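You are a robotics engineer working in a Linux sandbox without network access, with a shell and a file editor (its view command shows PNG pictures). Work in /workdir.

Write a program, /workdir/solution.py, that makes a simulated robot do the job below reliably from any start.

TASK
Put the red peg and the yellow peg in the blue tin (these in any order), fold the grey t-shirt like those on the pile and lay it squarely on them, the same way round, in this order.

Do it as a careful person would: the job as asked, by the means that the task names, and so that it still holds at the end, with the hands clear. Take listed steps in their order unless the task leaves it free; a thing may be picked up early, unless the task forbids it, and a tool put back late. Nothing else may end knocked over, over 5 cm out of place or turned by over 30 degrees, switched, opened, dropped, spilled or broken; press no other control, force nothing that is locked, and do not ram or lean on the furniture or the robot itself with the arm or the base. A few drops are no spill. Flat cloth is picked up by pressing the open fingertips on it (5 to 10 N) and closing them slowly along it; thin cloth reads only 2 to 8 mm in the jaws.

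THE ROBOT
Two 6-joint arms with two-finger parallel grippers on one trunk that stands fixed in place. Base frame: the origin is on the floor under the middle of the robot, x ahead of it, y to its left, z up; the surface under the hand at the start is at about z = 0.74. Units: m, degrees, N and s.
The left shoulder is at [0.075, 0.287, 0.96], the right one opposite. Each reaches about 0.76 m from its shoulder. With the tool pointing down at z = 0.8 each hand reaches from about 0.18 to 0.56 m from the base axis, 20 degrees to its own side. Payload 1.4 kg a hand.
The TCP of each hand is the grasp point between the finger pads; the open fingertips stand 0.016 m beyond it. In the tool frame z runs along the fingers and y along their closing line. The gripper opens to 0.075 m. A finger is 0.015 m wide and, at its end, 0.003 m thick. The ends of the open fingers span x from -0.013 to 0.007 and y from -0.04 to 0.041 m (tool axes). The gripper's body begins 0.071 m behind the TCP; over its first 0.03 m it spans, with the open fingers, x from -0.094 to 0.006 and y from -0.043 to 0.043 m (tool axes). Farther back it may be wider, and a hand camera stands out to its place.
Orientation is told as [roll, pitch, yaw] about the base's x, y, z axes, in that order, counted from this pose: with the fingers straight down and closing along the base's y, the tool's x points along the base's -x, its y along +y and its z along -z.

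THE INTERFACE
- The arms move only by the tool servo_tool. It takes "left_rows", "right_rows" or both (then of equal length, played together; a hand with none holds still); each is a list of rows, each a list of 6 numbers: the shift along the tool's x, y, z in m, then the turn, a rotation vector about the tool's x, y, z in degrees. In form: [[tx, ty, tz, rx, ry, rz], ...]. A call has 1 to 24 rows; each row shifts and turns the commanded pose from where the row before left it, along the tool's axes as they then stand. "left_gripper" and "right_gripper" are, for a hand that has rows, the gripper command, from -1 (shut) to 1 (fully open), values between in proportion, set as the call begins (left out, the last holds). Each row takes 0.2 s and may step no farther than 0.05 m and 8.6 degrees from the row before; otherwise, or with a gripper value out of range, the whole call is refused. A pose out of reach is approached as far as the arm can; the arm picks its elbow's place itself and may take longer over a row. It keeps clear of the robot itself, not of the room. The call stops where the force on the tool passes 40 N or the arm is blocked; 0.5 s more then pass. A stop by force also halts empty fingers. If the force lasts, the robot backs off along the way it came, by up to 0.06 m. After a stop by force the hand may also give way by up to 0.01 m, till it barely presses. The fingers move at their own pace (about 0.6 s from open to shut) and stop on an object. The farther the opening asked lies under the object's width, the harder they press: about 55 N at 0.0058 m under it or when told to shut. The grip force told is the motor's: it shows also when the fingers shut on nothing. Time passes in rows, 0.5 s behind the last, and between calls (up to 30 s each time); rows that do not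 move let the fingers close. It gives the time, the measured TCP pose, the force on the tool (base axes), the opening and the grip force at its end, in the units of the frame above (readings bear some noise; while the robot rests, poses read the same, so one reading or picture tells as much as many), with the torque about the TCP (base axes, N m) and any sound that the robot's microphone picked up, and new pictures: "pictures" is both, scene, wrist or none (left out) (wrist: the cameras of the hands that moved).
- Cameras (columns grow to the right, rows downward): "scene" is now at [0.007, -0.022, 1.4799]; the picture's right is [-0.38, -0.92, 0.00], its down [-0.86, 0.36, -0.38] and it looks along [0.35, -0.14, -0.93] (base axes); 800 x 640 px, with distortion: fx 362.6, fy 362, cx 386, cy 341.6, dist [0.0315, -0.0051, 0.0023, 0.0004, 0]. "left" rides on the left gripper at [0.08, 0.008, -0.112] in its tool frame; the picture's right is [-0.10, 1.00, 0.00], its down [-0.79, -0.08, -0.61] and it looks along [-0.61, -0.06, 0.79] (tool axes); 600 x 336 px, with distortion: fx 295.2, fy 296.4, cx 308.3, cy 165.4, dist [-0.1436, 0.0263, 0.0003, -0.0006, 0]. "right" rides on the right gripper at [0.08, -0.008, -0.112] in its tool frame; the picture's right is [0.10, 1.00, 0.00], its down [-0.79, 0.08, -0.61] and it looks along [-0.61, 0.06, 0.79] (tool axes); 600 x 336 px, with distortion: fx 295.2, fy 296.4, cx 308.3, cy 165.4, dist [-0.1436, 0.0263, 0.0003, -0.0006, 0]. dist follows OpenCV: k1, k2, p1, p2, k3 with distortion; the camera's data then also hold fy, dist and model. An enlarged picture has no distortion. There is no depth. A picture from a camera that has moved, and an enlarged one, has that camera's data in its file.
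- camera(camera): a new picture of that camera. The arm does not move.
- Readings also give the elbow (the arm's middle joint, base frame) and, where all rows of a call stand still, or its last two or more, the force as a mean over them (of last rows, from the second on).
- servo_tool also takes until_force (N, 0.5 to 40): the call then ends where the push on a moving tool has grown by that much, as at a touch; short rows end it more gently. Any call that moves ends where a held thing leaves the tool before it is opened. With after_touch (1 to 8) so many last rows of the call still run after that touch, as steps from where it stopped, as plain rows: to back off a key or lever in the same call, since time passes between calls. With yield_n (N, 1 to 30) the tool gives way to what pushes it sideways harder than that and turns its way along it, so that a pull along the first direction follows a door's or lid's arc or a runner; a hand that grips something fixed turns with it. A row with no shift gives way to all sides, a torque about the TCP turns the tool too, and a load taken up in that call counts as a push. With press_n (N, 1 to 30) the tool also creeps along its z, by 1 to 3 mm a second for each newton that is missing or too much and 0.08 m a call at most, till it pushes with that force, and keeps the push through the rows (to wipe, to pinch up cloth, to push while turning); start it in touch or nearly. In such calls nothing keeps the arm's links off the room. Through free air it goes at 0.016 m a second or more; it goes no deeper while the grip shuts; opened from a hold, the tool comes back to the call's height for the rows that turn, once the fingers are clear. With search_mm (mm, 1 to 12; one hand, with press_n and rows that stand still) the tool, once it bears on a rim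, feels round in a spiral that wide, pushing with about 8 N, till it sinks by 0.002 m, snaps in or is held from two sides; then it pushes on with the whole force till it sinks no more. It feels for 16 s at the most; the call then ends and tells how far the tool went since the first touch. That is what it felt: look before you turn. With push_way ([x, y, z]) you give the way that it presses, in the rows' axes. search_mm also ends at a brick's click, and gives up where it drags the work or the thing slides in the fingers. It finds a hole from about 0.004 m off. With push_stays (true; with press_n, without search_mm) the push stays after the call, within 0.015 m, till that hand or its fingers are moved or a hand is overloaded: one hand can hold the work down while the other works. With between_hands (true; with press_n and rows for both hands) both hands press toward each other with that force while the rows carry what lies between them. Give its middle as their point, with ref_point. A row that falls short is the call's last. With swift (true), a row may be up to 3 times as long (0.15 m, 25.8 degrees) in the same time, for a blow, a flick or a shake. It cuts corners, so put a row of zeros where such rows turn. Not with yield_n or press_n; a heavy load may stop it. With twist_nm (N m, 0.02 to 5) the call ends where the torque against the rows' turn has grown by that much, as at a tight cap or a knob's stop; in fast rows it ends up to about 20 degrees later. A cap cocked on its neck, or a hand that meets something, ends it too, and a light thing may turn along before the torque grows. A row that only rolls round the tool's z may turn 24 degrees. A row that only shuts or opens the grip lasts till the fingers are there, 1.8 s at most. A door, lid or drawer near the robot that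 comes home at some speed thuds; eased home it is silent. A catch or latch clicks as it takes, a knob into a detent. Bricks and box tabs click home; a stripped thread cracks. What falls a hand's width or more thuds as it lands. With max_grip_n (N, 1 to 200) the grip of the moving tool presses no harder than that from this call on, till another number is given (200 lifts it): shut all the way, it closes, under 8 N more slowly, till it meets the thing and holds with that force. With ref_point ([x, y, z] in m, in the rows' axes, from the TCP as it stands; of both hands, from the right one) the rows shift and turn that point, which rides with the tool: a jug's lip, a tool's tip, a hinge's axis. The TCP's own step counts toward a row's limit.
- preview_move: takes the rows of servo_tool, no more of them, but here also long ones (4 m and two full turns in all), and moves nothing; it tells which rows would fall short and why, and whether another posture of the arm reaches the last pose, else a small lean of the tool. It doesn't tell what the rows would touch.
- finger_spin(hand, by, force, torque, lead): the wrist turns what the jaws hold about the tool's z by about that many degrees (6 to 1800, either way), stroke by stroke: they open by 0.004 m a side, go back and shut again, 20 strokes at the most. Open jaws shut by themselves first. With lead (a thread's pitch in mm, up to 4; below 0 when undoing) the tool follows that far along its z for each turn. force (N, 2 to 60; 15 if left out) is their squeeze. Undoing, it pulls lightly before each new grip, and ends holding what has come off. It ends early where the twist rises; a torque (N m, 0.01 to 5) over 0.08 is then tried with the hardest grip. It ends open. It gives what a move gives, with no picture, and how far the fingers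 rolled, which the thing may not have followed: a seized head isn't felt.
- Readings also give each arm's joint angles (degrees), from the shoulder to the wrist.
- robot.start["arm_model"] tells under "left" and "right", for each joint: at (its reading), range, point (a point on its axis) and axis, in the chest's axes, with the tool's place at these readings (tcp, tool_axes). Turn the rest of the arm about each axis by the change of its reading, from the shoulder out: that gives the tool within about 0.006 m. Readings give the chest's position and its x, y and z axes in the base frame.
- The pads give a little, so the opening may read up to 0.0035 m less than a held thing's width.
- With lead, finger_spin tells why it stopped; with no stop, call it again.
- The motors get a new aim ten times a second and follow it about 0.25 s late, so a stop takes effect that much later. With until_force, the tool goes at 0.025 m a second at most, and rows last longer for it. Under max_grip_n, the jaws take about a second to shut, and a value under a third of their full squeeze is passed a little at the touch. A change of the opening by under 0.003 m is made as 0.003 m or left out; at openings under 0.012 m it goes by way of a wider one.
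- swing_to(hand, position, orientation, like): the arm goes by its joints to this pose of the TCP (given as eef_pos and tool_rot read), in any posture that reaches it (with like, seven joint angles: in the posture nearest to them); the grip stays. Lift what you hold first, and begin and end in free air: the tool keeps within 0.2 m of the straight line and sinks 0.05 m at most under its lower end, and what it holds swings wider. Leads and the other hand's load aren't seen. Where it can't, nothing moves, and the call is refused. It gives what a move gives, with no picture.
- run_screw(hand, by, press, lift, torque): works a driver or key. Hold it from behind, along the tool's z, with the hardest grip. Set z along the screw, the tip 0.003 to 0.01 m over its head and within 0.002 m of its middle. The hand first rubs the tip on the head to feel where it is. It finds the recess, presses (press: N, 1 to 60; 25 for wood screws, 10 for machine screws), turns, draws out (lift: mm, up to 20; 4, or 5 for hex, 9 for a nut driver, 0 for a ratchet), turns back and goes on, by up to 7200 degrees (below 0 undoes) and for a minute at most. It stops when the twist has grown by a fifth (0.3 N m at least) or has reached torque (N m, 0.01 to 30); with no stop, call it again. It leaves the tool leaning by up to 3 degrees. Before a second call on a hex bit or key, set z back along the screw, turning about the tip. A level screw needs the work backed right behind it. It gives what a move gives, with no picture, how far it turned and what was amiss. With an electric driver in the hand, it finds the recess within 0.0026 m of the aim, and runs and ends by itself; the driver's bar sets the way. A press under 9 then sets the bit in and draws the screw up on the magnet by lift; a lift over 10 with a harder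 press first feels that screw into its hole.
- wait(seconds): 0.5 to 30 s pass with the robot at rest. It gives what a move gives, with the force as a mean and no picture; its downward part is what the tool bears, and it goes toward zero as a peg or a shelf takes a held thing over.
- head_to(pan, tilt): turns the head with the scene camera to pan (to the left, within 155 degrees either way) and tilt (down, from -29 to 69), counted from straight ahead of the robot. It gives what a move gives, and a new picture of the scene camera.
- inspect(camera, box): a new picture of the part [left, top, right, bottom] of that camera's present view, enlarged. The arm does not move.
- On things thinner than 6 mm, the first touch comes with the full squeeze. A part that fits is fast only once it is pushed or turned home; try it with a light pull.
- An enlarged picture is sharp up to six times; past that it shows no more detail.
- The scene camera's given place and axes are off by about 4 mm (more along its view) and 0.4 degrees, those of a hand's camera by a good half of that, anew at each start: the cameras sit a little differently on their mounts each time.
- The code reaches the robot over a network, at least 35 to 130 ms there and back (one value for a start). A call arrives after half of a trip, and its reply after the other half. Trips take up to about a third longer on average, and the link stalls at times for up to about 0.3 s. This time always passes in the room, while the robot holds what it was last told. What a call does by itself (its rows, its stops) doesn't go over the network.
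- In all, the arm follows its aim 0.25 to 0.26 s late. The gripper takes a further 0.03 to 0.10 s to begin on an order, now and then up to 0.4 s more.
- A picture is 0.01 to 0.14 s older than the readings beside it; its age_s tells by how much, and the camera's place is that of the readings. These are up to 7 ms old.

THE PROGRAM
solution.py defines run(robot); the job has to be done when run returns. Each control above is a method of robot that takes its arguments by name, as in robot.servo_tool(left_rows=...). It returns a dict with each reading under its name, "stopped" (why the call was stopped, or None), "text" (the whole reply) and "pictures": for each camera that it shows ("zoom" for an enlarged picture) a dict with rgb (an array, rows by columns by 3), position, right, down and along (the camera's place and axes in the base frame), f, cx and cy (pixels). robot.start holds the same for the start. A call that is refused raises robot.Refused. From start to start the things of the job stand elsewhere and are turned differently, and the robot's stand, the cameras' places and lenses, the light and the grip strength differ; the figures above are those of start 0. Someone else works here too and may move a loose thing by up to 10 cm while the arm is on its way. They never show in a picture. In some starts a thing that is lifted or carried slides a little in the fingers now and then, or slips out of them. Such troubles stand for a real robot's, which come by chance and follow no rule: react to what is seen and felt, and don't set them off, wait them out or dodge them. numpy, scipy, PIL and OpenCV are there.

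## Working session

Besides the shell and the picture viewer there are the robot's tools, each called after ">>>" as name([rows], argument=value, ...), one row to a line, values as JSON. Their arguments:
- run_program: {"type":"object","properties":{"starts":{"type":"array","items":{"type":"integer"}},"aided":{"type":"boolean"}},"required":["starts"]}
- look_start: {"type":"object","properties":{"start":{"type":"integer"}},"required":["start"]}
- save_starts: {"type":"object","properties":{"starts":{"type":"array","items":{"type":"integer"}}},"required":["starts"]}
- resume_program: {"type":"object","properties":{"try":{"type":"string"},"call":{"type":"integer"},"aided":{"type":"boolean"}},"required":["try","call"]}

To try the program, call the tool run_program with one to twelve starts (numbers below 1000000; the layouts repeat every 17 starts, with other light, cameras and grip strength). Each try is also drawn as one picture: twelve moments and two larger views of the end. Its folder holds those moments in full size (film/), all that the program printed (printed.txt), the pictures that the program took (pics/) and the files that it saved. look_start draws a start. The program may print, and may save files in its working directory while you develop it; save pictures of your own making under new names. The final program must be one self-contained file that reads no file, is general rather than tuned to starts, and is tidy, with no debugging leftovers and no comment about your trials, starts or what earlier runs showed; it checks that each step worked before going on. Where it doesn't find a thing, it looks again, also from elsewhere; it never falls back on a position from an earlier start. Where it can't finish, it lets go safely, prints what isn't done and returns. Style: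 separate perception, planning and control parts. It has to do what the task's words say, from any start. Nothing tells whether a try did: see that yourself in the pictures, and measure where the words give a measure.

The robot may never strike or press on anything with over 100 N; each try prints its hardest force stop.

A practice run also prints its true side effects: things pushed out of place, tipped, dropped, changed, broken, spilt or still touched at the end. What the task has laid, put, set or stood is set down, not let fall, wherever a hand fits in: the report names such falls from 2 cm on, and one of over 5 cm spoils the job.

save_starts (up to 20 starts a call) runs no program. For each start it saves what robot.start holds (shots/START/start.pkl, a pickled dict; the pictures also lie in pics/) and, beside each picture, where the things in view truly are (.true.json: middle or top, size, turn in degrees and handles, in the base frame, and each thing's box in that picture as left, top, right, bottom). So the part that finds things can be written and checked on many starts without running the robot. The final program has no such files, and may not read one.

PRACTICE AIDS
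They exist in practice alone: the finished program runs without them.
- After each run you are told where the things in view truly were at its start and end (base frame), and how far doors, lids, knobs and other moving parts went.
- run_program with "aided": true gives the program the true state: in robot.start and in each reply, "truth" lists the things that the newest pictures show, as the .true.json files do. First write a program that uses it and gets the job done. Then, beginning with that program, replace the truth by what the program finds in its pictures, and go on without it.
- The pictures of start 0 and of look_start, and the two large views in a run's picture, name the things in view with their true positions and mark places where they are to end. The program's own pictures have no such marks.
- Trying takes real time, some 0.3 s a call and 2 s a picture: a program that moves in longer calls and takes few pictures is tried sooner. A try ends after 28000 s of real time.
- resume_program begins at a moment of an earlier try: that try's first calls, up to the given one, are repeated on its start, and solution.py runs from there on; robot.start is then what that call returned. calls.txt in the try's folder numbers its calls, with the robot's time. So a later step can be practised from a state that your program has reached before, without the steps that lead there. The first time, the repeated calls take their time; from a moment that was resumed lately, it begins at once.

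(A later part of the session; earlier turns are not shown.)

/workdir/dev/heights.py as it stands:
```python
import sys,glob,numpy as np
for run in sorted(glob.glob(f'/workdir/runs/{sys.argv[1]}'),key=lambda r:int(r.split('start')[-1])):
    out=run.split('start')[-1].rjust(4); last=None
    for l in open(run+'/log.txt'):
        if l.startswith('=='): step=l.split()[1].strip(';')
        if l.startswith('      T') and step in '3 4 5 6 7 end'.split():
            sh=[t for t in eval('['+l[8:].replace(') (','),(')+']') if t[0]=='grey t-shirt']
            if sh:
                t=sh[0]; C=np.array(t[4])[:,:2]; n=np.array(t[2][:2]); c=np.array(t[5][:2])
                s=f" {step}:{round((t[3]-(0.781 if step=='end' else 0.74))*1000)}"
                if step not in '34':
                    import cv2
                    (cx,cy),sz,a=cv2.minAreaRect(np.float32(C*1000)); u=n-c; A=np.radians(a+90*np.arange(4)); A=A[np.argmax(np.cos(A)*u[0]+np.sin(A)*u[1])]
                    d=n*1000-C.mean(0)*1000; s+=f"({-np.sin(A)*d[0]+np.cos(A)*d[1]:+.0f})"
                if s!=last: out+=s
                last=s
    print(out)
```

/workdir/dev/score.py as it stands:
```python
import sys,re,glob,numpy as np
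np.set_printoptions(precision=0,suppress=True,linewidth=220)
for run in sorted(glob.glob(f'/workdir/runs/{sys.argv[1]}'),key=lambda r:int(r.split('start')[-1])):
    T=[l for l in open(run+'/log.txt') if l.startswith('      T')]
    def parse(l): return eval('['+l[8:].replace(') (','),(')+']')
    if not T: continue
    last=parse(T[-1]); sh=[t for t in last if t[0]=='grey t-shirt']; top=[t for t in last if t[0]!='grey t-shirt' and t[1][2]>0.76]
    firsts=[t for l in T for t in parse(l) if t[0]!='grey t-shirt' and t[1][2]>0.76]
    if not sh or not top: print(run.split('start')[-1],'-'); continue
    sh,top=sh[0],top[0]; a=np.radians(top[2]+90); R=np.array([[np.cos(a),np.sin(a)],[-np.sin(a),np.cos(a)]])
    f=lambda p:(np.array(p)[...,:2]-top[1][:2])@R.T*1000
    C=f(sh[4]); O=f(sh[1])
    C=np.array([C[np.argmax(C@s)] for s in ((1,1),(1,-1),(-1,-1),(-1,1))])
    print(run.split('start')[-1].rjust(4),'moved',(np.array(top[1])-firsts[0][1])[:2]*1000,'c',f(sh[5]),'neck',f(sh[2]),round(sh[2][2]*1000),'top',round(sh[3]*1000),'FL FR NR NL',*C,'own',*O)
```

```bash
cd /workdir && cat src/2_see.py; cat dev/hook.py
```

```text
# ======================================================================================
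# Perception
# ======================================================================================

def disc(radius):
    size = 2 * max(1, int(round(radius))) + 1
    return cv2.getStructuringElement(cv2.MORPH_ELLIPSE, (size, size))


def opened(mask, radius):
    return cv2.morphologyEx(mask.astype(np.uint8), cv2.MORPH_OPEN, disc(radius)) > 0


def closed(mask, radius):
    return cv2.morphologyEx(mask.astype(np.uint8), cv2.MORPH_CLOSE, disc(radius)) > 0


def grown(mask, radius):
    return cv2.dilate(mask.astype(np.uint8), disc(radius)) > 0


def contours(mask, least=30):
    """The outer contours of a mask's patches of at least so many pixels, largest first."""
    found, _ = cv2.findContours(mask.astype(np.uint8), cv2.RETR_EXTERNAL, cv2.CHAIN_APPROX_NONE)
    found = sorted(found, key=cv2.contourArea, reverse=True)
    return [contour[:, 0] for contour in found if cv2.contourArea(contour) >= least]


def enclosing_box(points):
    """The smallest rectangle round points, with its u along the longer side."""
    centre, size, angle = cv2.minAreaRect(np.float32(points * 1000))
    yaw = angle if size[0] >= size[1] else angle + 90
    return Box(np.array(centre) / 1000, wrap(yaw, 180), np.sort(size)[::-1] / 1000)


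class Picture:
    """A camera's picture, with its geometry and with the colours that tell the things apart.

    Colours are ratios between channels and are counted from the green table's, so they hold
    in shadow and under a colour cast.
    """

    def __init__(self, data):
        self.position = np.array(data["position"], float)
        self.axes = np.array([data["right"], data["down"], data["along"]], float)
        self.focal = np.array([data["f"], data.get("fy", data["f"])], float)
        self.centre = np.array([data["cx"], data["cy"]], float)
        self.lens = np.array(data.get("dist", np.zeros(5)), float)
        smooth = cv2.GaussianBlur(np.float32(data["rgb"]), (0, 0), 1.0)
        red, green, blue = np.moveaxis(np.log(smooth + 6), -1, 0)
        self.shape, self.brightness = red.shape, red
        greenness = green - (red + blue) / 2
        sample = (greenness > 0.15) & (greenness < 0.35) & (red < green)
        if not sample.any():
            sample = np.ones(self.shape, bool)
        greenness, reddish, yellowish = (channel - np.median(channel[sample])
                                         for channel in (greenness, red - green, green - blue))
        self.table = opened((greenness > -0.11) & (reddish < 0.25), 1)
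        self.masks = {"red": (reddish > 0.55) & (reddish - 1.3 * yellowish > 0.55),
                      "yellow": (yellowish > 0.3) & (reddish > 0.12) & (greenness > 0.02),
                      "blue": (reddish + yellowish < -0.33) & (reddish < 0.03)}

    def project(self, points):
        local = (np.asarray(points, float) - self.position) @ self.axes.T
        x, y = np.moveaxis(local[..., :2] / np.maximum(local[..., 2:], 1e-3), -1, 0)
        k1, k2, p1, p2, k3 = self.lens
        r2 = np.minimum(x * x + y * y, 3)
        gain = 1 + r2 * (k1 + r2 * (k2 + r2 * k3))
        bent = [x * gain + 2 * p1 * x * y + p2 * (r2 + 2 * x * x),
                y * gain + 2 * p2 * x * y + p1 * (r2 + 2 * y * y)]
        return np.stack(bent, axis=-1) * self.focal + self.centre

    def rays(self, pixels):
        flat = (np.reshape(pixels, (-1, 1, 2)) - self.centre) / self.focal
        return at_height(cv2.undistortPoints(flat, np.eye(3), self.lens)[:, 0], 1) @ self.axes

    def on_level(self, pixels, z):
        """Where the pixels' rays meet the level z."""
        rays = self.rays(pixels)
        reach = (z - self.position[2]) / np.minimum(rays[:, 2:], -0.02)
        return self.position[:2] + rays[:, :2] * reach

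    def pixels_per_metre(self, point):
        return self.focal[0] / max((point - self.position) @ self.axes[2], 0.05)

    def sample(self, image, points):
        """An image's values at the pixels of points; zero outside the picture."""
        rows_columns = self.project(points)[:, ::-1].T
        return ndimage.map_coordinates(np.float32(image), rows_columns, order=1)

    def filled(self, pixels):
        mask = np.zeros(self.shape, np.uint8)
        cv2.fillPoly(mask, [np.int32(pixels)], 1)
        return mask > 0

    def table_top(self):
        """The part of the picture that the table spans, with what lies on it."""
        patches = contours(opened(self.table, 3), least=0.01 * self.table.size)
        if not patches:
            return np.zeros(self.shape, bool)
        return self.filled(cv2.convexHull(np.vstack(patches)))

    def without_border(self, mask, width=4):
        inner = np.zeros(self.shape, bool)
        inner[width:-width, width:-width] = True
        return mask & inner


# ---------------------------------------------------------------------------- pegs and tin

def find_peg(picture, colour, ground=TABLE):
    """The peg of that colour, taken to lie at that height."""
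    mask = opened(closed(picture.masks[colour] & picture.table_top(), 2), 1)
    boxes = [enclosing_box(picture.on_level(contour, ground + PEG_SIZE[2] / 2)) for contour in contours(mask)]
    pegs = [box for box in boxes if 0.055 < box.size[0] < 0.125 and 0.008 < box.size[1] < 0.05]
    return min(pegs, key=lambda box: abs(box.size[0] - PEG_SIZE[0]), default=None)


def tin_shell(tin):
    """Points round the tin's foot and rim."""
    half = TIN_INSIDE / 2 + TIN_WALL
    corner = half - [(0, 0.008), (0.0024, 0.0024), (0.008, 0)]
    ring = tin.to_base(np.vstack([corner * signs for signs in ((1, 1), (1, -1), (-1, 1), (-1, -1))]))
    return np.vstack([at_height(ring, TABLE), at_height(ring, TIN_RIM)])


def silhouette(picture, points):
    pixels = picture.project(points)
    return pixels[cv2.convexHull(np.float32(pixels), returnPoints=False)[:, 0]]


def convex_part(pixels):
    """Those of a patch's border pixels that lie on its convex hull."""
    hull = np.float64(cv2.convexHull(pixels)[:, 0])
    return pixels[signed_distance(hull, pixels) > -2]


def find_tin(picture):
    """The inside of the blue tin, from a picture of the scene camera."""
    best, best_share = None, 0.55
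    for contour in contours(closed(opened(picture.masks["blue"], 1), 2), least=150):
        rough = enclosing_box(picture.on_level(contour, (TABLE + TIN_RIM) / 2))
        if not 0.08 < rough.size[1] <= rough.size[0] < 0.19:
            continue
        edge = convex_part(contour)
        edge = edge[::max(1, len(edge) // 100)]
        unit = picture.pixels_per_metre(at_height(rough.origin, TABLE))

        def misfit(place):
            shell = tin_shell(Frame(place[:2], place[2]))
            return signed_distance(silhouette(picture, shell), edge) / unit

        for yaw in (-65, -20, 25, 70):
            place = robust_fit(misfit, [*rough.origin, yaw], [0.02, 0.02, 30], (0.006, 0.002))
            share = np.mean(np.exp(-(misfit(place) / 0.003) ** 2))
            if share > best_share:
                best, best_share = Box(place[:2], wrap(place[2], 180), TIN_INSIDE), share
    return best


def peg_is_in_tin(picture, colour, tin):
    """Whether the peg shows within the tin's rim, and nowhere across it."""
    rim = picture.project(at_height(tin.polygon, TIN_RIM))
    unit = picture.pixels_per_metre(at_height(tin.origin, TIN_RIM))
    pixels = np.argwhere(opened(picture.masks[colour], 1))[:, ::-1]
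    if not len(pixels):
        return False
    gaps = signed_distance(rim, pixels) / unit
    inside, across = np.sum(gaps < 0), np.sum((gaps > 0.004) & (gaps < 0.04))
    return inside / unit ** 2 > 1e-4 and across < 0.03 * inside


# ---------------------------------------------------------------------------- cloth

@dataclass(frozen=True)
class Outline:
    """A patch of cloth: all of its contour, and the points of it that border on bare table."""
    contour: np.ndarray
    edge: np.ndarray
    z: float

    @property
    def area(self):
        return cv2.contourArea(np.float32(self.contour))

    @property
    def middle(self):
        moments = cv2.moments(np.float32(self.contour))
        return np.array([moments["m10"], moments["m01"]]) / moments["m00"]

    def extreme(self, way):
        """The point that lies farthest that way."""
        reach = self.contour @ way
        return self.contour[reach > reach.max() - 0.002].mean(axis=0)


def cloth_outlines(picture, z, least_on_table=0.4):
    """The light patches on the table that are large enough for a garment."""
    unit = picture.pixels_per_metre(np.array([0.45, -0.2, TABLE]))
    top = picture.table_top()
    weight = np.float32(picture.table)
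    blur = (int(0.3 * unit) | 1,) * 2
    table_brightness = cv2.blur(picture.brightness * weight, blur) / (cv2.blur(weight, blur) + 1e-6)
    dark = opened(~picture.table & (picture.brightness < table_brightness), 0.012 * unit)
    coloured = grown(opened(np.any(list(picture.masks.values()), axis=0), 0.002 * unit), 2)
    cloth = opened(top & ~picture.table & ~grown(dark, 2) & ~coloured, 0.004 * unit)
    bordering = picture.without_border(grown(picture.table, 2) & ~grown(~top, 0.004 * unit))
    outlines = []
    for contour in contours(cloth, least=0.012 * unit ** 2):
        contour = contour[::max(1, int(0.003 * unit))]
        points = picture.on_level(contour, z)
        on_table = bordering[contour[:, 1], contour[:, 0]]
        if on_table.mean() > least_on_table:
            outlines.append(Outline(points, points[on_table], z))
    return outlines


def outline_near(picture, places, z):
    """The patch of cloth that lies nearest to one of these places."""
    def gap(outline):
        return np.linalg.norm(outline.middle - np.reshape(places, (-1, 2)), axis=1).min()

    outlines = [outline for outline in cloth_outlines(picture, z)
                if signed_distance(outline.contour, places).min() < 0.05]
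    return min(outlines, key=gap, default=None)


def share_on(polygon, points):
    """The share of points that lie on the polygon's outline."""
    return np.mean(np.abs(signed_distance(polygon, points)) < 0.007)


EDGE_SCALES = (0.03, 0.01, 0.003)


def find_flat_shirt(picture):
    """The frame at the middle of the flat shirt's hem, and the shirt's outline."""
    polygon = shirt_polygon()
    for outline in cloth_outlines(picture, TABLE + LAYER):
        if outline.area < 0.12:
            continue
        place = robust_fit(
            lambda p: signed_distance(polygon, Frame(p[:2], p[2]).to_own(outline.edge)),
            [*(outline.middle - [SHIRT_LENGTH / 2, 0]), 0], [0.1, 0.1, 30], EDGE_SCALES)
        shirt = Frame(place[:2], place[2])
        if share_on(polygon, shirt.to_own(outline.edge)) > 0.5:
            return shirt, outline
    return None


def find_half_folded_shirt(picture, expected):
    """The shirt's frame, its outline, and the v of its left fold at hem and shoulder."""
    outline = outline_near(picture, expected.to_base([SHIRT_LENGTH / 2, 0]), TABLE + LAYER)
    if outline is None:
        return None
    fold = FOLDED_SIZE[1] / 2
    place = robust_fit(
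        lambda p: signed_distance(shirt_polygon(p[3:]), Frame(p[:2], p[2]).to_own(outline.edge)),
        [*expected.origin, expected.yaw, fold, fold], [0.05, 0.05, 15, 0.02, 0.02], EDGE_SCALES)
    shirt, left_fold = Frame(place[:2], place[2]), place[3:]
    if share_on(shirt_polygon(left_fold), shirt.to_own(outline.edge)) < 0.4:
        return None
    return shirt, outline, left_fold


def fit_box(outline, expected):
    """The rectangle along an outline; of its ways round, the one nearest the expected."""
    rough = enclosing_box(outline.contour)
    period = 180 if expected.size[0] > 1.5 * expected.size[1] else 90
    yaw = expected.yaw + wrap(rough.yaw - expected.yaw, period)
    place = robust_fit(
        lambda p: signed_distance(Box(p[:2], p[2], p[3:]).polygon, outline.edge),
        [*outline.middle, yaw, *expected.size], [0.05, 0.05, 20, 0.03, 0.03], (0.03, 0.012, 0.005))
    return Box(place[:2], place[2], place[3:])


def find_bundle(picture, before, expected, z):
    """The rectangle and the outline of the folded shirt, between where it was and where it was sent."""
    outline = outline_near(picture, np.linspace(before.origin, expected.origin, 5), z)
    if outline is None or len(outline.edge) < 0.7 * len(outline.contour):
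        return None
    return fit_box(outline, expected), outline


def find_pile(picture, shirt_at):
    """The rectangle and the outline of the pile, which is apart from the shirt being folded."""
    piles = []
    for outline in cloth_outlines(picture, PILE_TOP - 0.008):
        if signed_distance(outline.contour, shirt_at)[0] < 0:
            continue
        box = fit_box(outline, Box(outline.middle, 0, FOLDED_SIZE))
        if np.abs(box.size - FOLDED_SIZE).max() < 0.035 and share_on(box.polygon, outline.edge) > 0.5:
            middle = box.to_base([(FOLDED_SIZE[0] - box.size[0]) / 3, 0])   # its collar end slopes away
            piles.append((Box(middle, box.yaw, FOLDED_SIZE), outline))
    return min(piles, key=lambda pile: distance(pile[0].origin, shirt_at), default=None)


def find_hem(picture, expected):
    """The frame at the middle of a strip's near end; the hands may hide the rest of the strip."""
    edges = [outline.edge for outline in cloth_outlines(picture, TABLE + 2 * LAYER, least_on_table=0.1)]
    points = np.vstack([np.zeros((0, 2))] + edges)
    points = points[(np.abs(expected.to_own(points) - [0.03, 0]) < [0.13, 0.16]).all(axis=1)]
    if len(points) < 40:
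        return None

    def misfit(place):
        end = np.array([(0, 0.5), (0, -0.5), (1, -0.5), (1, 0.5)]) * [1, place[3]]
        return signed_distance(end, Frame(place[:2], place[2]).to_own(points))

    nearest = expected.to_base([np.percentile(expected.to_own(points)[:, 0], 15), 0])
    place = robust_fit(misfit, [*nearest, expected.yaw, 0.2], [0.03, 0.03, 6, 0.03], (0.02, 0.006))
    return Frame(place[:2], place[2]) if np.mean(np.abs(misfit(place)) < 0.01) > 0.5 else None


# ---------------------------------------------------------------------------- from a hand

# Where a hand's own fingers show in its camera, as shares of the picture's width and height.
FINGERS_IN_VIEW = np.array([(0.41, 0.33), (0.625, 0.33), (0.83, 0.74), (0.83, 1), (0.2, 1), (0.2, 0.74)])
SHUT_FINGERS_IN_VIEW = np.array([(0.47, 0.35), (0.565, 0.35), (0.71, 0.76), (0.72, 1), (0.31, 1), (0.32, 0.76)])


def seen_from(error, tip, points):
    """Points as the readings place them for a hand that is off by error (shift, then turn)."""
    turn = Rotation.from_rotvec(error[3:], degrees=True).as_matrix()
    return (points - tip - error[:3]) @ turn + tip


def hand_error(picture, tip, outline, radius):
    """How far a hand's fingertips truly lie from tip, by where its camera shows an outline."""
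    near = np.linalg.norm(outline.edge - tip[:2], axis=1) < radius
    points = at_height(outline.edge[near], outline.z)
    table = np.uint8(closed(picture.table, 2))
    gaps = cv2.distanceTransform(table, cv2.DIST_L2, 5) - cv2.distanceTransform(1 - table, cv2.DIST_L2, 5)
    gaps = cv2.GaussianBlur(gaps, (0, 0), 1.5)
    in_view = picture.without_border(~picture.filled(FINGERS_IN_VIEW * picture.shape[::-1]), 12)
    points = points[picture.sample(in_view, points) > 0.5]
    if len(points) < 12:
        return None

    def misfit(error):
        pixels = picture.project(seen_from(error, tip, points))
        return ndimage.map_coordinates(gaps, pixels[:, ::-1].T, order=1, mode="nearest")

    error = robust_fit(misfit, np.zeros(6), [0.008] * 3 + [3.5] * 3, (20, 10, 5, 2.5))
    trusted = np.mean(np.abs(misfit(error)) < 4) > 0.4 and np.abs(error[:3]).max() < 0.03
    return error[:3] if trusted else None


def tin_from_hand(picture, tip, expected):
    """The tin, placed as the readings of the hand whose camera shows it would place it."""
    blue = closed(opened(picture.masks["blue"], 1), 2)
    hidden = (grown(picture.masks["red"] | picture.masks["yellow"], 3)
              | picture.filled(SHUT_FINGERS_IN_VIEW * picture.shape[::-1]))
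    parts = contours(blue & picture.table_top(), least=150)
    if not parts:
        return None
    edge = convex_part(np.vstack(parts))
    rough = picture.on_level((edge.min(axis=0) + edge.max(axis=0)) / 2, (TABLE + TIN_RIM) / 2)[0]
    edge = edge[picture.without_border(~hidden)[edge[:, 1], edge[:, 0]]]
    if len(edge) < 40:
        return None
    edge = edge[::max(1, len(edge) // 150)]

    def misfit(place):
        shell = seen_from(np.r_[0, 0, place[3:], 0], tip, tin_shell(Frame(place[:2], place[2])))
        return signed_distance(silhouette(picture, shell), edge)

    best, best_share = None, 0.5
    for guess in (expected.origin, rough):
        place = robust_fit(misfit, [*guess, expected.yaw, 0, 0, 0],
                           [0.03, 0.03, 10, 0.006, 3, 3], (20, 6, 2))
        share = np.mean(np.abs(misfit(place)) < 2.5)
        if share > best_share:
            best, best_share = Box(place[:2], place[2], TIN_INSIDE), share + 0.1
    return best


def peg_in_hand(picture, colour, middle, along):
    """How far the held peg's middle lies from that point, along the peg; None if not seen."""
    parts = contours(closed(opened(picture.masks[colour], 1), 3), least=100)
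    if not parts:
        return None
    across = np.cross(along, picture.position - middle)
    normal = np.cross(across, along)
    rays = picture.rays(np.vstack(parts))
    points = picture.position + rays * ((middle - picture.position) @ normal / (rays @ normal))[:, None]
    points = points[np.abs((points - middle) @ across) < 0.02 * np.linalg.norm(across)]
    if not len(points):
        return None
    ends = np.percentile((points - middle) @ along, [1, 99])
    return float(ends.mean()) if abs(ends[1] - ends[0] - PEG_SIZE[0]) < 0.035 else None


class Eyes:
    """Takes the scene camera's pictures, and looks again when a thing is not found."""

    HEAD_POSES = ((-20, 62), (0, 55), (-40, 55))

    def __init__(self, robot):
        self.robot = robot
        self.head = None
        self.overview = None

    def whole(self, head=HEAD_POSES[0]):
        if head == self.head:
            reply = self.robot.camera(camera="scene")
        else:
            reply = self.robot.head_to(pan=head[0], tilt=head[1])
        self.head, self.overview = head, Picture(reply["pictures"]["scene"])
        return self.overview

    def close_up(self, place, radius):
        if self.head != self.HEAD_POSES[0]:
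            self.whole()
        ring = at_height([place[:2] + radius * direction(a) for a in range(0, 360, 30)], TABLE)
        pixels = self.overview.project(ring)
        limit = np.array(self.overview.shape[::-1])
        low = np.clip(pixels.min(axis=0), 0, limit - 60)
        high = np.clip(pixels.max(axis=0), low + 60, limit)
        reply = self.robot.inspect(camera="scene", box=[int(x) for x in (*low, *high)])
        return Picture(reply["pictures"]["zoom"])

    def pictures(self, place, radius):
        if place is not None:
            yield self.close_up(place, radius)
        for head in self.HEAD_POSES:
            yield self.whole(head)

    def find(self, name, finder, place=None, radius=0.35):
        """What finder makes of the first picture that shows the thing."""
        for picture in self.pictures(place, radius):
            found = finder(picture)
            if found is not None:
                return found
        raise Setback(f"the {name} was not found")




# ---------------------------------------------------------------- DEV HOOK
import pickle, traceback, time as _time
np.set_printoptions(precision=4, suppress=True, linewidth=220)
_LOG = open("log.txt", "w")
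def log(*a): print(*a, file=_LOG, flush=True)
def short(v):
    if isinstance(v, Box): return f"Box({v.origin},{v.yaw:.1f},{v.size})"
    if isinstance(v, Frame): return f"Frame({v.origin},{v.yaw:.1f})"
    if isinstance(v, Outline): return f"Outline(area {v.area:.4f})"
    if isinstance(v, Pose): return f"Pose({v.tip},{np.round(v.angles)})"
    if isinstance(v, tuple): return "(" + ", ".join(map(short, v)) + ")"
    return str(v)
def traced(name):
    f = globals()[name]
    def g(*a, **k):
        r = f(*a, **k); log(f"   > {name}: {short(r)}"); return r
    globals()[name] = g
for _n in TRACE.split(): traced(_n)
_follow=Arms.follow
def follow(self,paths,*a,**k):
    try: return _follow(self,paths,*a,**k)
    finally: log("      d",*[f"{h[0]}{np.round(1000*(self.pose(h).tip-p[-1].tip))}" for h,p in paths.items()])
Arms.follow=follow
_rf=robust_fit
def robust_fit(m,g,sp,sc):
    r=_rf(m,g,sp,sc)
    if len(r)==6 and sc[0]==20 and len(sc)==4: log("   > fit",np.round(r[:3]*1000),np.round(r[3:],1),len(m(r)),np.mean(np.abs(m(r))<4).round(2))
    return r
class Proxy:
    def __init__(s, r): s.r = r; s.start = r.start; s.Refused = r.Refused; s.n = 0; s.truth = None; s.pics = []
    def __getattr__(s, name):
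        def call(**k):
            r = getattr(s.r, name)(**k); s.n += 1
            o = f"{s.n:3d} {r.get('clock', 0):6.1f} {name[:5]}"
            if name == "servo_tool":
                for h in SIDE:
                    if h + "_rows" in k:
                        a = tool_axes(r[h + "_tool_rot"][2], -r[h + "_tool_rot"][1], r[h + "_tool_rot"][0])
                        p = Pose(np.array(r[h + "_eef_pos"]) + tip_offset(a), a)
                        o += f" {h[0]}{len(k[h + '_rows'])} {np.round(p.tip, 3)} {np.round(p.angles)} F{np.round(r[h + '_ft_force'])} w{r[h + '_grip_width'] * 1000:.1f} g{r[h + '_grasp_force']:.0f}"
                if "press_n" in k: o += " P"
            for c in r.get("pictures", {}): o += " pic:" + c
            log(o, r.get("stopped") or "")
            for l in r["text"].split("\n"):
                if l and not l.startswith(("left_", "right_", "clock", "chest", "head", "left joints", "right joints", "stops so", "stopped in")) and name == "servo_tool": log("      !", l[:250])
            if r.get("truth") and ("scene" in r["pictures"] or "zoom" in r["pictures"]):
                t = [(t["name"], t.get("own_corners"), t.get("neck"), t.get("top_z"), t.get("corners"), t.get("centre")) if t["name"] == "grey t-shirt" else (t["name"], t.get("centre", t.get("top")), t["yaw"], t.get("tilt")) for t in r["truth"] if t["name"] in WATCH]
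                if t != s.truth and t: log("      T", *t)
                s.truth = t
            return r
        return call
def run(robot):
    robot = Proxy(robot); job = Job(robot)
    SETUP(job)
    for i, (name, step) in enumerate(job.steps()):
        if i not in STEPS: continue
        log(f"== {i} {name}; after call {robot.n}; tin={short(job.tin)} shirt={short(job.shirt)} bundle={short(job.bundle)} pile={short(job.pile)}")
        try: step()
        except (Setback, robot.Refused) as e:
            log("SETBACK", e); print("SETBACK", name, e); break
        except Exception:
            log(traceback.format_exc()); print("CRASH", traceback.format_exc()[-600:]); break
    log(f"== end; after call {robot.n}; tin={short(job.tin)} shirt={short(job.shirt)} bundle={short(job.bundle)} pile={short(job.pile)}")
    try: job.make_safe() if any(job.arms.opening(h)<0.02 for h in SIDE) else job.arms.park(); FINISH(job)
    except Exception as e: print('END',e)
```

```bash
cd /workdir && python dev/score.py '040_start*'; python dev/widths.py '040_start*'; python dev/heights.py '040_start*'
```

```text
   0 moved [0. 0.] c [-3.  6.] neck [110. -18.] 796 top 819 FL FR NR NL [115. 115.] [  89. -116.] [-108.  -92.] [-105.  109.] own [106.  49.] [112. -19.] [-0. 17.] [21. 92.]
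   2 moved [0. 0.] c [-3.  9.] neck [ 91. -23.] 787 top 822 FL FR NR NL [143.  66.] [ 122. -112.] [-106.  -83.] [-79. 129.] own [124.  78.] [129. -69.] [-56.  17.] [  1. 117.]
   4 moved [0. 0.] c [-3. -2.] neck [109. -17.] 790 top 817 FL FR NR NL [124.  89.] [ 117. -106.] [-108.  -87.] [-106.   91.] own [111.  21.] [115. -32.] [ 9. 44.] [ 0. 11.]
   5 moved [0. 0.] c [-1. 13.] neck [105.  24.] 789 top 818 FL FR NR NL [129. 116.] [127. -87.] [-99. -88.] [-99. 110.] own [121.  43.] [117. -35.] [ 13. -88.] [ -4. 127.]
   7 moved [0. 0.] c [-9. 23.] neck [107.  29.] 790 top 817 FL FR NR NL [ 97. 124.] [ 97. -83.] [-99. -83.] [-119.  118.] own [90. 93.] [101.   5.] [-4. 51.] [12. 81.]
   8 moved [0. 0.] c [-14.  10.] neck [94. -1.] 789 top 827 FL FR NR NL [115. 118.] [112. -90.] [-108.  -78.] [-122.  109.] own [110.  53.] [107. -16.] [-37. -13.] [-17. 100.]
  12 moved [0. 0.] c [-13.  -4.] neck [103. -23.] 794 top 821 FL FR NR NL [ 84. 113.] [111. -83.] [-113.  -94.] [-118.   88.] own [82. 47.] [86. 14.] [-42.  24.] [15. 18.]
  17 moved [0. 0.] c [ -4. -12.] neck [106. -47.] 795 top 817 FL FR NR NL [131.  63.] [ 104. -113.] [-115.  -78.] [-90. 102.] own [113. -21.] [109. -39.] [-46.   6.] [14. 57.]
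  22 moved [0. 0.] c [3. 5.] neck [103. -39.] 792 top 816 FL FR NR NL [135.  86.] [ 119. -108.] [-103.  -83.] [-84. 121.] own [119.  52.] [124. -50.] [16. 40.] [18. -7.]
  24 moved [0. 0.] c [ 25. 386.] neck [246. 421.] 742 top 747 FL FR NR NL [107. 677.] [193. 134.] [-203.  165.] [-260.  525.] own [-203.  165.] [-260.  525.] [107. 677.] [193. 134.]
  36 moved [0. 0.] c [-2. 22.] neck [104.  28.] 788 top 820 FL FR NR NL [123. 128.] [125. -85.] [-97. -86.] [-111.  122.] own [122.  62.] [116. -32.] [14. -5.] [24. 90.]
  39 moved [0. 0.] c [ 3. 11.] neck [106.  -3.] 788 top 823 FL FR NR NL [137. 110.] [116. -98.] [-107.  -79.] [-86. 122.] own [125.  47.] [113. -36.] [34. 26.] [27. 71.]
  0 off [-3.  2.] -0.7 left [ 96.  99. 103. 106. 108.] strip [207. 214. 216. 215. 215.] mid [-1. -0.  1. -0. -2.] 5:232x215 6:231x221 7:233x229
  2 off [ 19. -38.]  8.2 left [122. 121. 112. 105. 100.] strip [195. 199. 213. 220. 217.] mid [-3.  2. -0. -3. -5.] 5:249x231 6:244x222 7:243x230
  4 off [-1. 16.]  0.6 left [97. 98. 94. 95. 94.] strip [190. 189. 195. 196. 189.] mid [-2.  2.  1. -0. -1.] 5:237x200 6:232x194 7:231x206
  5 off [-11. -10.] -0.3 left [105. 115. 117. 122. 126.] strip [204. 217. 220. 223. 225.] mid [-2.  0. -0. -0. -0.] 5:244x221 6:237x221 7:235x228
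  7 off [-12.   0.]  0.3 left [ 99. 101. 104. 106. 106.] strip [170. 186. 203. 206. 208.] mid [ 7.  4.  2. -3. -5.] 5:231x209 6:229x208 7:231x211
  8 off [6. 2.]  1.6 left [ 94.  98. 101. 103. 102.] strip [227. 211. 206. 204. 206.] mid [ 6. -1.  3.  1. -7.] 5:243x222 6:236x218 7:234x220
 12 off [-30.  40.] -2.0 left [75. 79. 80. 88. 95.] strip [190. 199. 193. 202. 207.] mid [-0. -1.  2. -2. -5.] 5:219x205 6:226x207 7:225x211
 17 off [-8. 10.]  0.4 left [101. 103. 102.  94.  99.] strip [181. 189. 190. 182. 184.] mid [ 0. -0.  0. -1.  0.] 5:236x198 6:235x200 7:236x204
 22 off [-1. -8.]  2.0 left [112. 111. 102. 102.  93.] strip [194. 201. 210. 215. 207.] mid [-2.  0.  0.  2. -3.] 5:241x210 6:236x212 7:237x216
 24
 36 off [  8. -26.]  3.2 left [113. 118. 121. 121. 121.] strip [223. 228. 227. 223. 221.] mid [ 0. -0.  1.  0. -1.] 5:243x231 6:240x227 7:238x232
 39 off [-2.  1.] -0.3 left [ 98. 104. 107. 114. 118.] strip [202. 217. 217. 222. 224.] mid [ 2. -0.  1.  0. -4.] 5:238x224 6:230x228 7:230x237
   0 3:20 4:31 4:27 4:240 5:36(-8) 5:34(-9) 6:35(-9) 6:35(-8) end:38(-9)
   2 3:23 4:35 4:32 4:231 5:42(-7) 5:41(-8) 5:37(+2) 6:37(-8) end:41(-14)
   4 3:29 4:38 4:242 5:41(-10) 5:41(-8) 5:37(-4) 6:34(-4) end:36(-13)
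   5 3:31 4:37 4:34 4:250 5:46(+23) 5:34(+23) 5:35(+21) 6:34(+19) 6:35(+18) 7:36(+20) end:37(+11)
   7 3:27 4:34 4:33 4:233 5:41(+9) 5:38(+7) 5:37(+6) 6:35(+5) end:36(+7)
   8 3:31 4:33 4:232 5:37(-9) 5:37(-12) 5:30(-7) 6:30(-8) end:46(-14)
  12 3:27 4:37 4:239 5:56(-30) 5:52(-32) 5:42(-33) 6:38(-34) end:40(-35)
  17 3:35 4:30 4:237 5:39(-15) 5:38(-13) 5:35(-17) 6:34(-17) end:36(-25)
  22 3:33 4:36 4:31 4:239 5:41(-12) 5:38(-21) 5:35(-22) 6:33(-22) 6:34(-23) end:35(-33)
  24
  36 3:26 4:26 4:22 4:242 5:37(+14) 5:36(+15) 5:31(+15) 6:31(+17) 6:31(+16) end:39(+7)
  39 3:24 4:32 4:246 5:41(+2) 5:39(+2) 5:35(-4) 6:34(-2) end:42(-9)
```

```bash
cd /workdir && python dev/stages.py '040_start*' 0.28 0.0018 3:0 4:0 8 && cp tmp/a.png tmp/b.png && python dev/stages.py '040_start*' 0.19 0.00125 5:0 7:0 end:0 6; tail -30 runs/040_start24/log.txt | cut -c1-260
```

```text
 53   73.3 servo r3 [ 0.22  -0.058  0.752] [ -0. -24.   0.] F[-1. -0.  2.] w34.4 g0 
      d r[ 2.  3. -3.]
 54   74.7 servo r4 [ 0.213 -0.059  0.738] [ -1. -27.   0.] F[ 2. -1.  9.] w34.4 g0 P 
      d r[-5.  1. -4.]
 55   75.7 servo r2 [ 0.213 -0.059  0.738] [ -1. -27.   0.] F[ 1. -2.  8.] w34.4 g0 P 
 56   77.0 servo r1 [ 0.212 -0.06   0.738] [ -1. -28.   0.] F[3. 1. 6.] w10.2 g1 P 
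 57   82.6 servo r1 [ 0.211 -0.06   0.738] [ -1. -28.  -0.] F[ 0. -1.  7.] w3.8 g19 
 58   87.1 servo l19 [0.541 0.034 0.822] [24. 25.  1.] F[ 2. -1.  0.] w34.3 g0 
      ! left hand out of reach, approached as far as the arm can: row 19 (row 19: the arm would meet the other arm; short by 0.035 m and 0.0 degrees)
      d l[-13.   0.  35.]
 59    0.0 camer pic:left 
   > fit [ 2. -4.  0.] [-2.1 -1.1  2.4] 109 0.86
 60   88.0 servo l4 [0.541 0.034 0.822] [24. 25.  0.] F[ 1. -2. -0.] w34.3 g0 
      ! left hand out of reach, approached as far as the arm can: row 1 (row 1: the arm would meet the other arm; short by 0.023 m and 1.0 degrees)
      d l[-12.  -3.  66.]
SETBACK the left hand did not get where it was sent
== end; after call 60; tin=Box([0.6876 0.0744],-25.0,[0.104 0.094]) shirt=Frame([ 0.1909 -0.2355],0.2) bundle=None pile=None
 61   88.7 servo r1 [ 0.211 -0.06   0.738] [ -1. -28.  -0.] F[-0. -1.  8.] w3.8 g18 
      d r[0. 0. 0.]
 62   89.7 servo l1 [0.541 0.034 0.822] [24. 25.  0.] F[-2.  2. -0.] w40.3 g0 r1 [ 0.21  -0.061  0.738] [ -1. -28.  -0.] F[ 1. -1.  6.] w39.8 g0 
 63   90.7 servo l4 [0.539 0.034 0.846] [24. 27. -1.] F[ 4. -2.  0.] w40.3 g0 r4 [ 0.216 -0.058  0.743] [  0. -26.   1.] F[ 3.  2. -2.] w39.8 g0 
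      ! right hand out of reach, approached as far as the arm can: row 2 (row 2: the arm would meet the other arm; short by 0.015 m and 0.0 degrees)
      d l[ -2.   0. -44.] r[  6.   3. -63.]
 64   91.5 servo l24 [0.543 0.033 0.851] [25. 27. -1.] F[-2.  2. -1.] w40.3 g0 r24 [ 0.218 -0.057  0.748] [  0. -25.   1.] F[ 0.  0. -2.] w39.8 g0 
      ! right hand out of reach, approached as far as the arm can: row 1 (row 1: the arm would meet the other arm; short by 0.028 m and 0.0 degrees)
 65   92.3 servo l24 [0.537 0.057 0.855] [25. 26.  0.] F[ 4. -2. -0.] w40.3 g0 r24 [ 0.222 -0.059  0.756] [ -0. -25.   1.] F[ 2.  2. -1.] w39.8 g0 
      ! right hand out of reach, approached as far as the arm can: row 1 (row 1: the arm would meet the other arm; short by 0.026 m and 2.0 degrees)
 66   97.8 servo l24 [0.258 0.426 0.981] [20. 11. -1.] F[-0. -0. -1.] w40.3 g0 r24 [ 0.067 -0.568  0.974] [-89.  10.  -0.] F[-0. -1. -0.] w39.8 g0 
 67   98.5 servo l1 [0.257 0.425 0.98 ] [20. 11. -1.] F[-0. -0. -1.] w40.3 g0 r1 [ 0.067 -0.568  0.974] [-89.  10.  -0.] F[ 1. -1. -0.] w39.8 g0 
      d l[ 7.  5. -5.] r[-3.  2.  9.]
```

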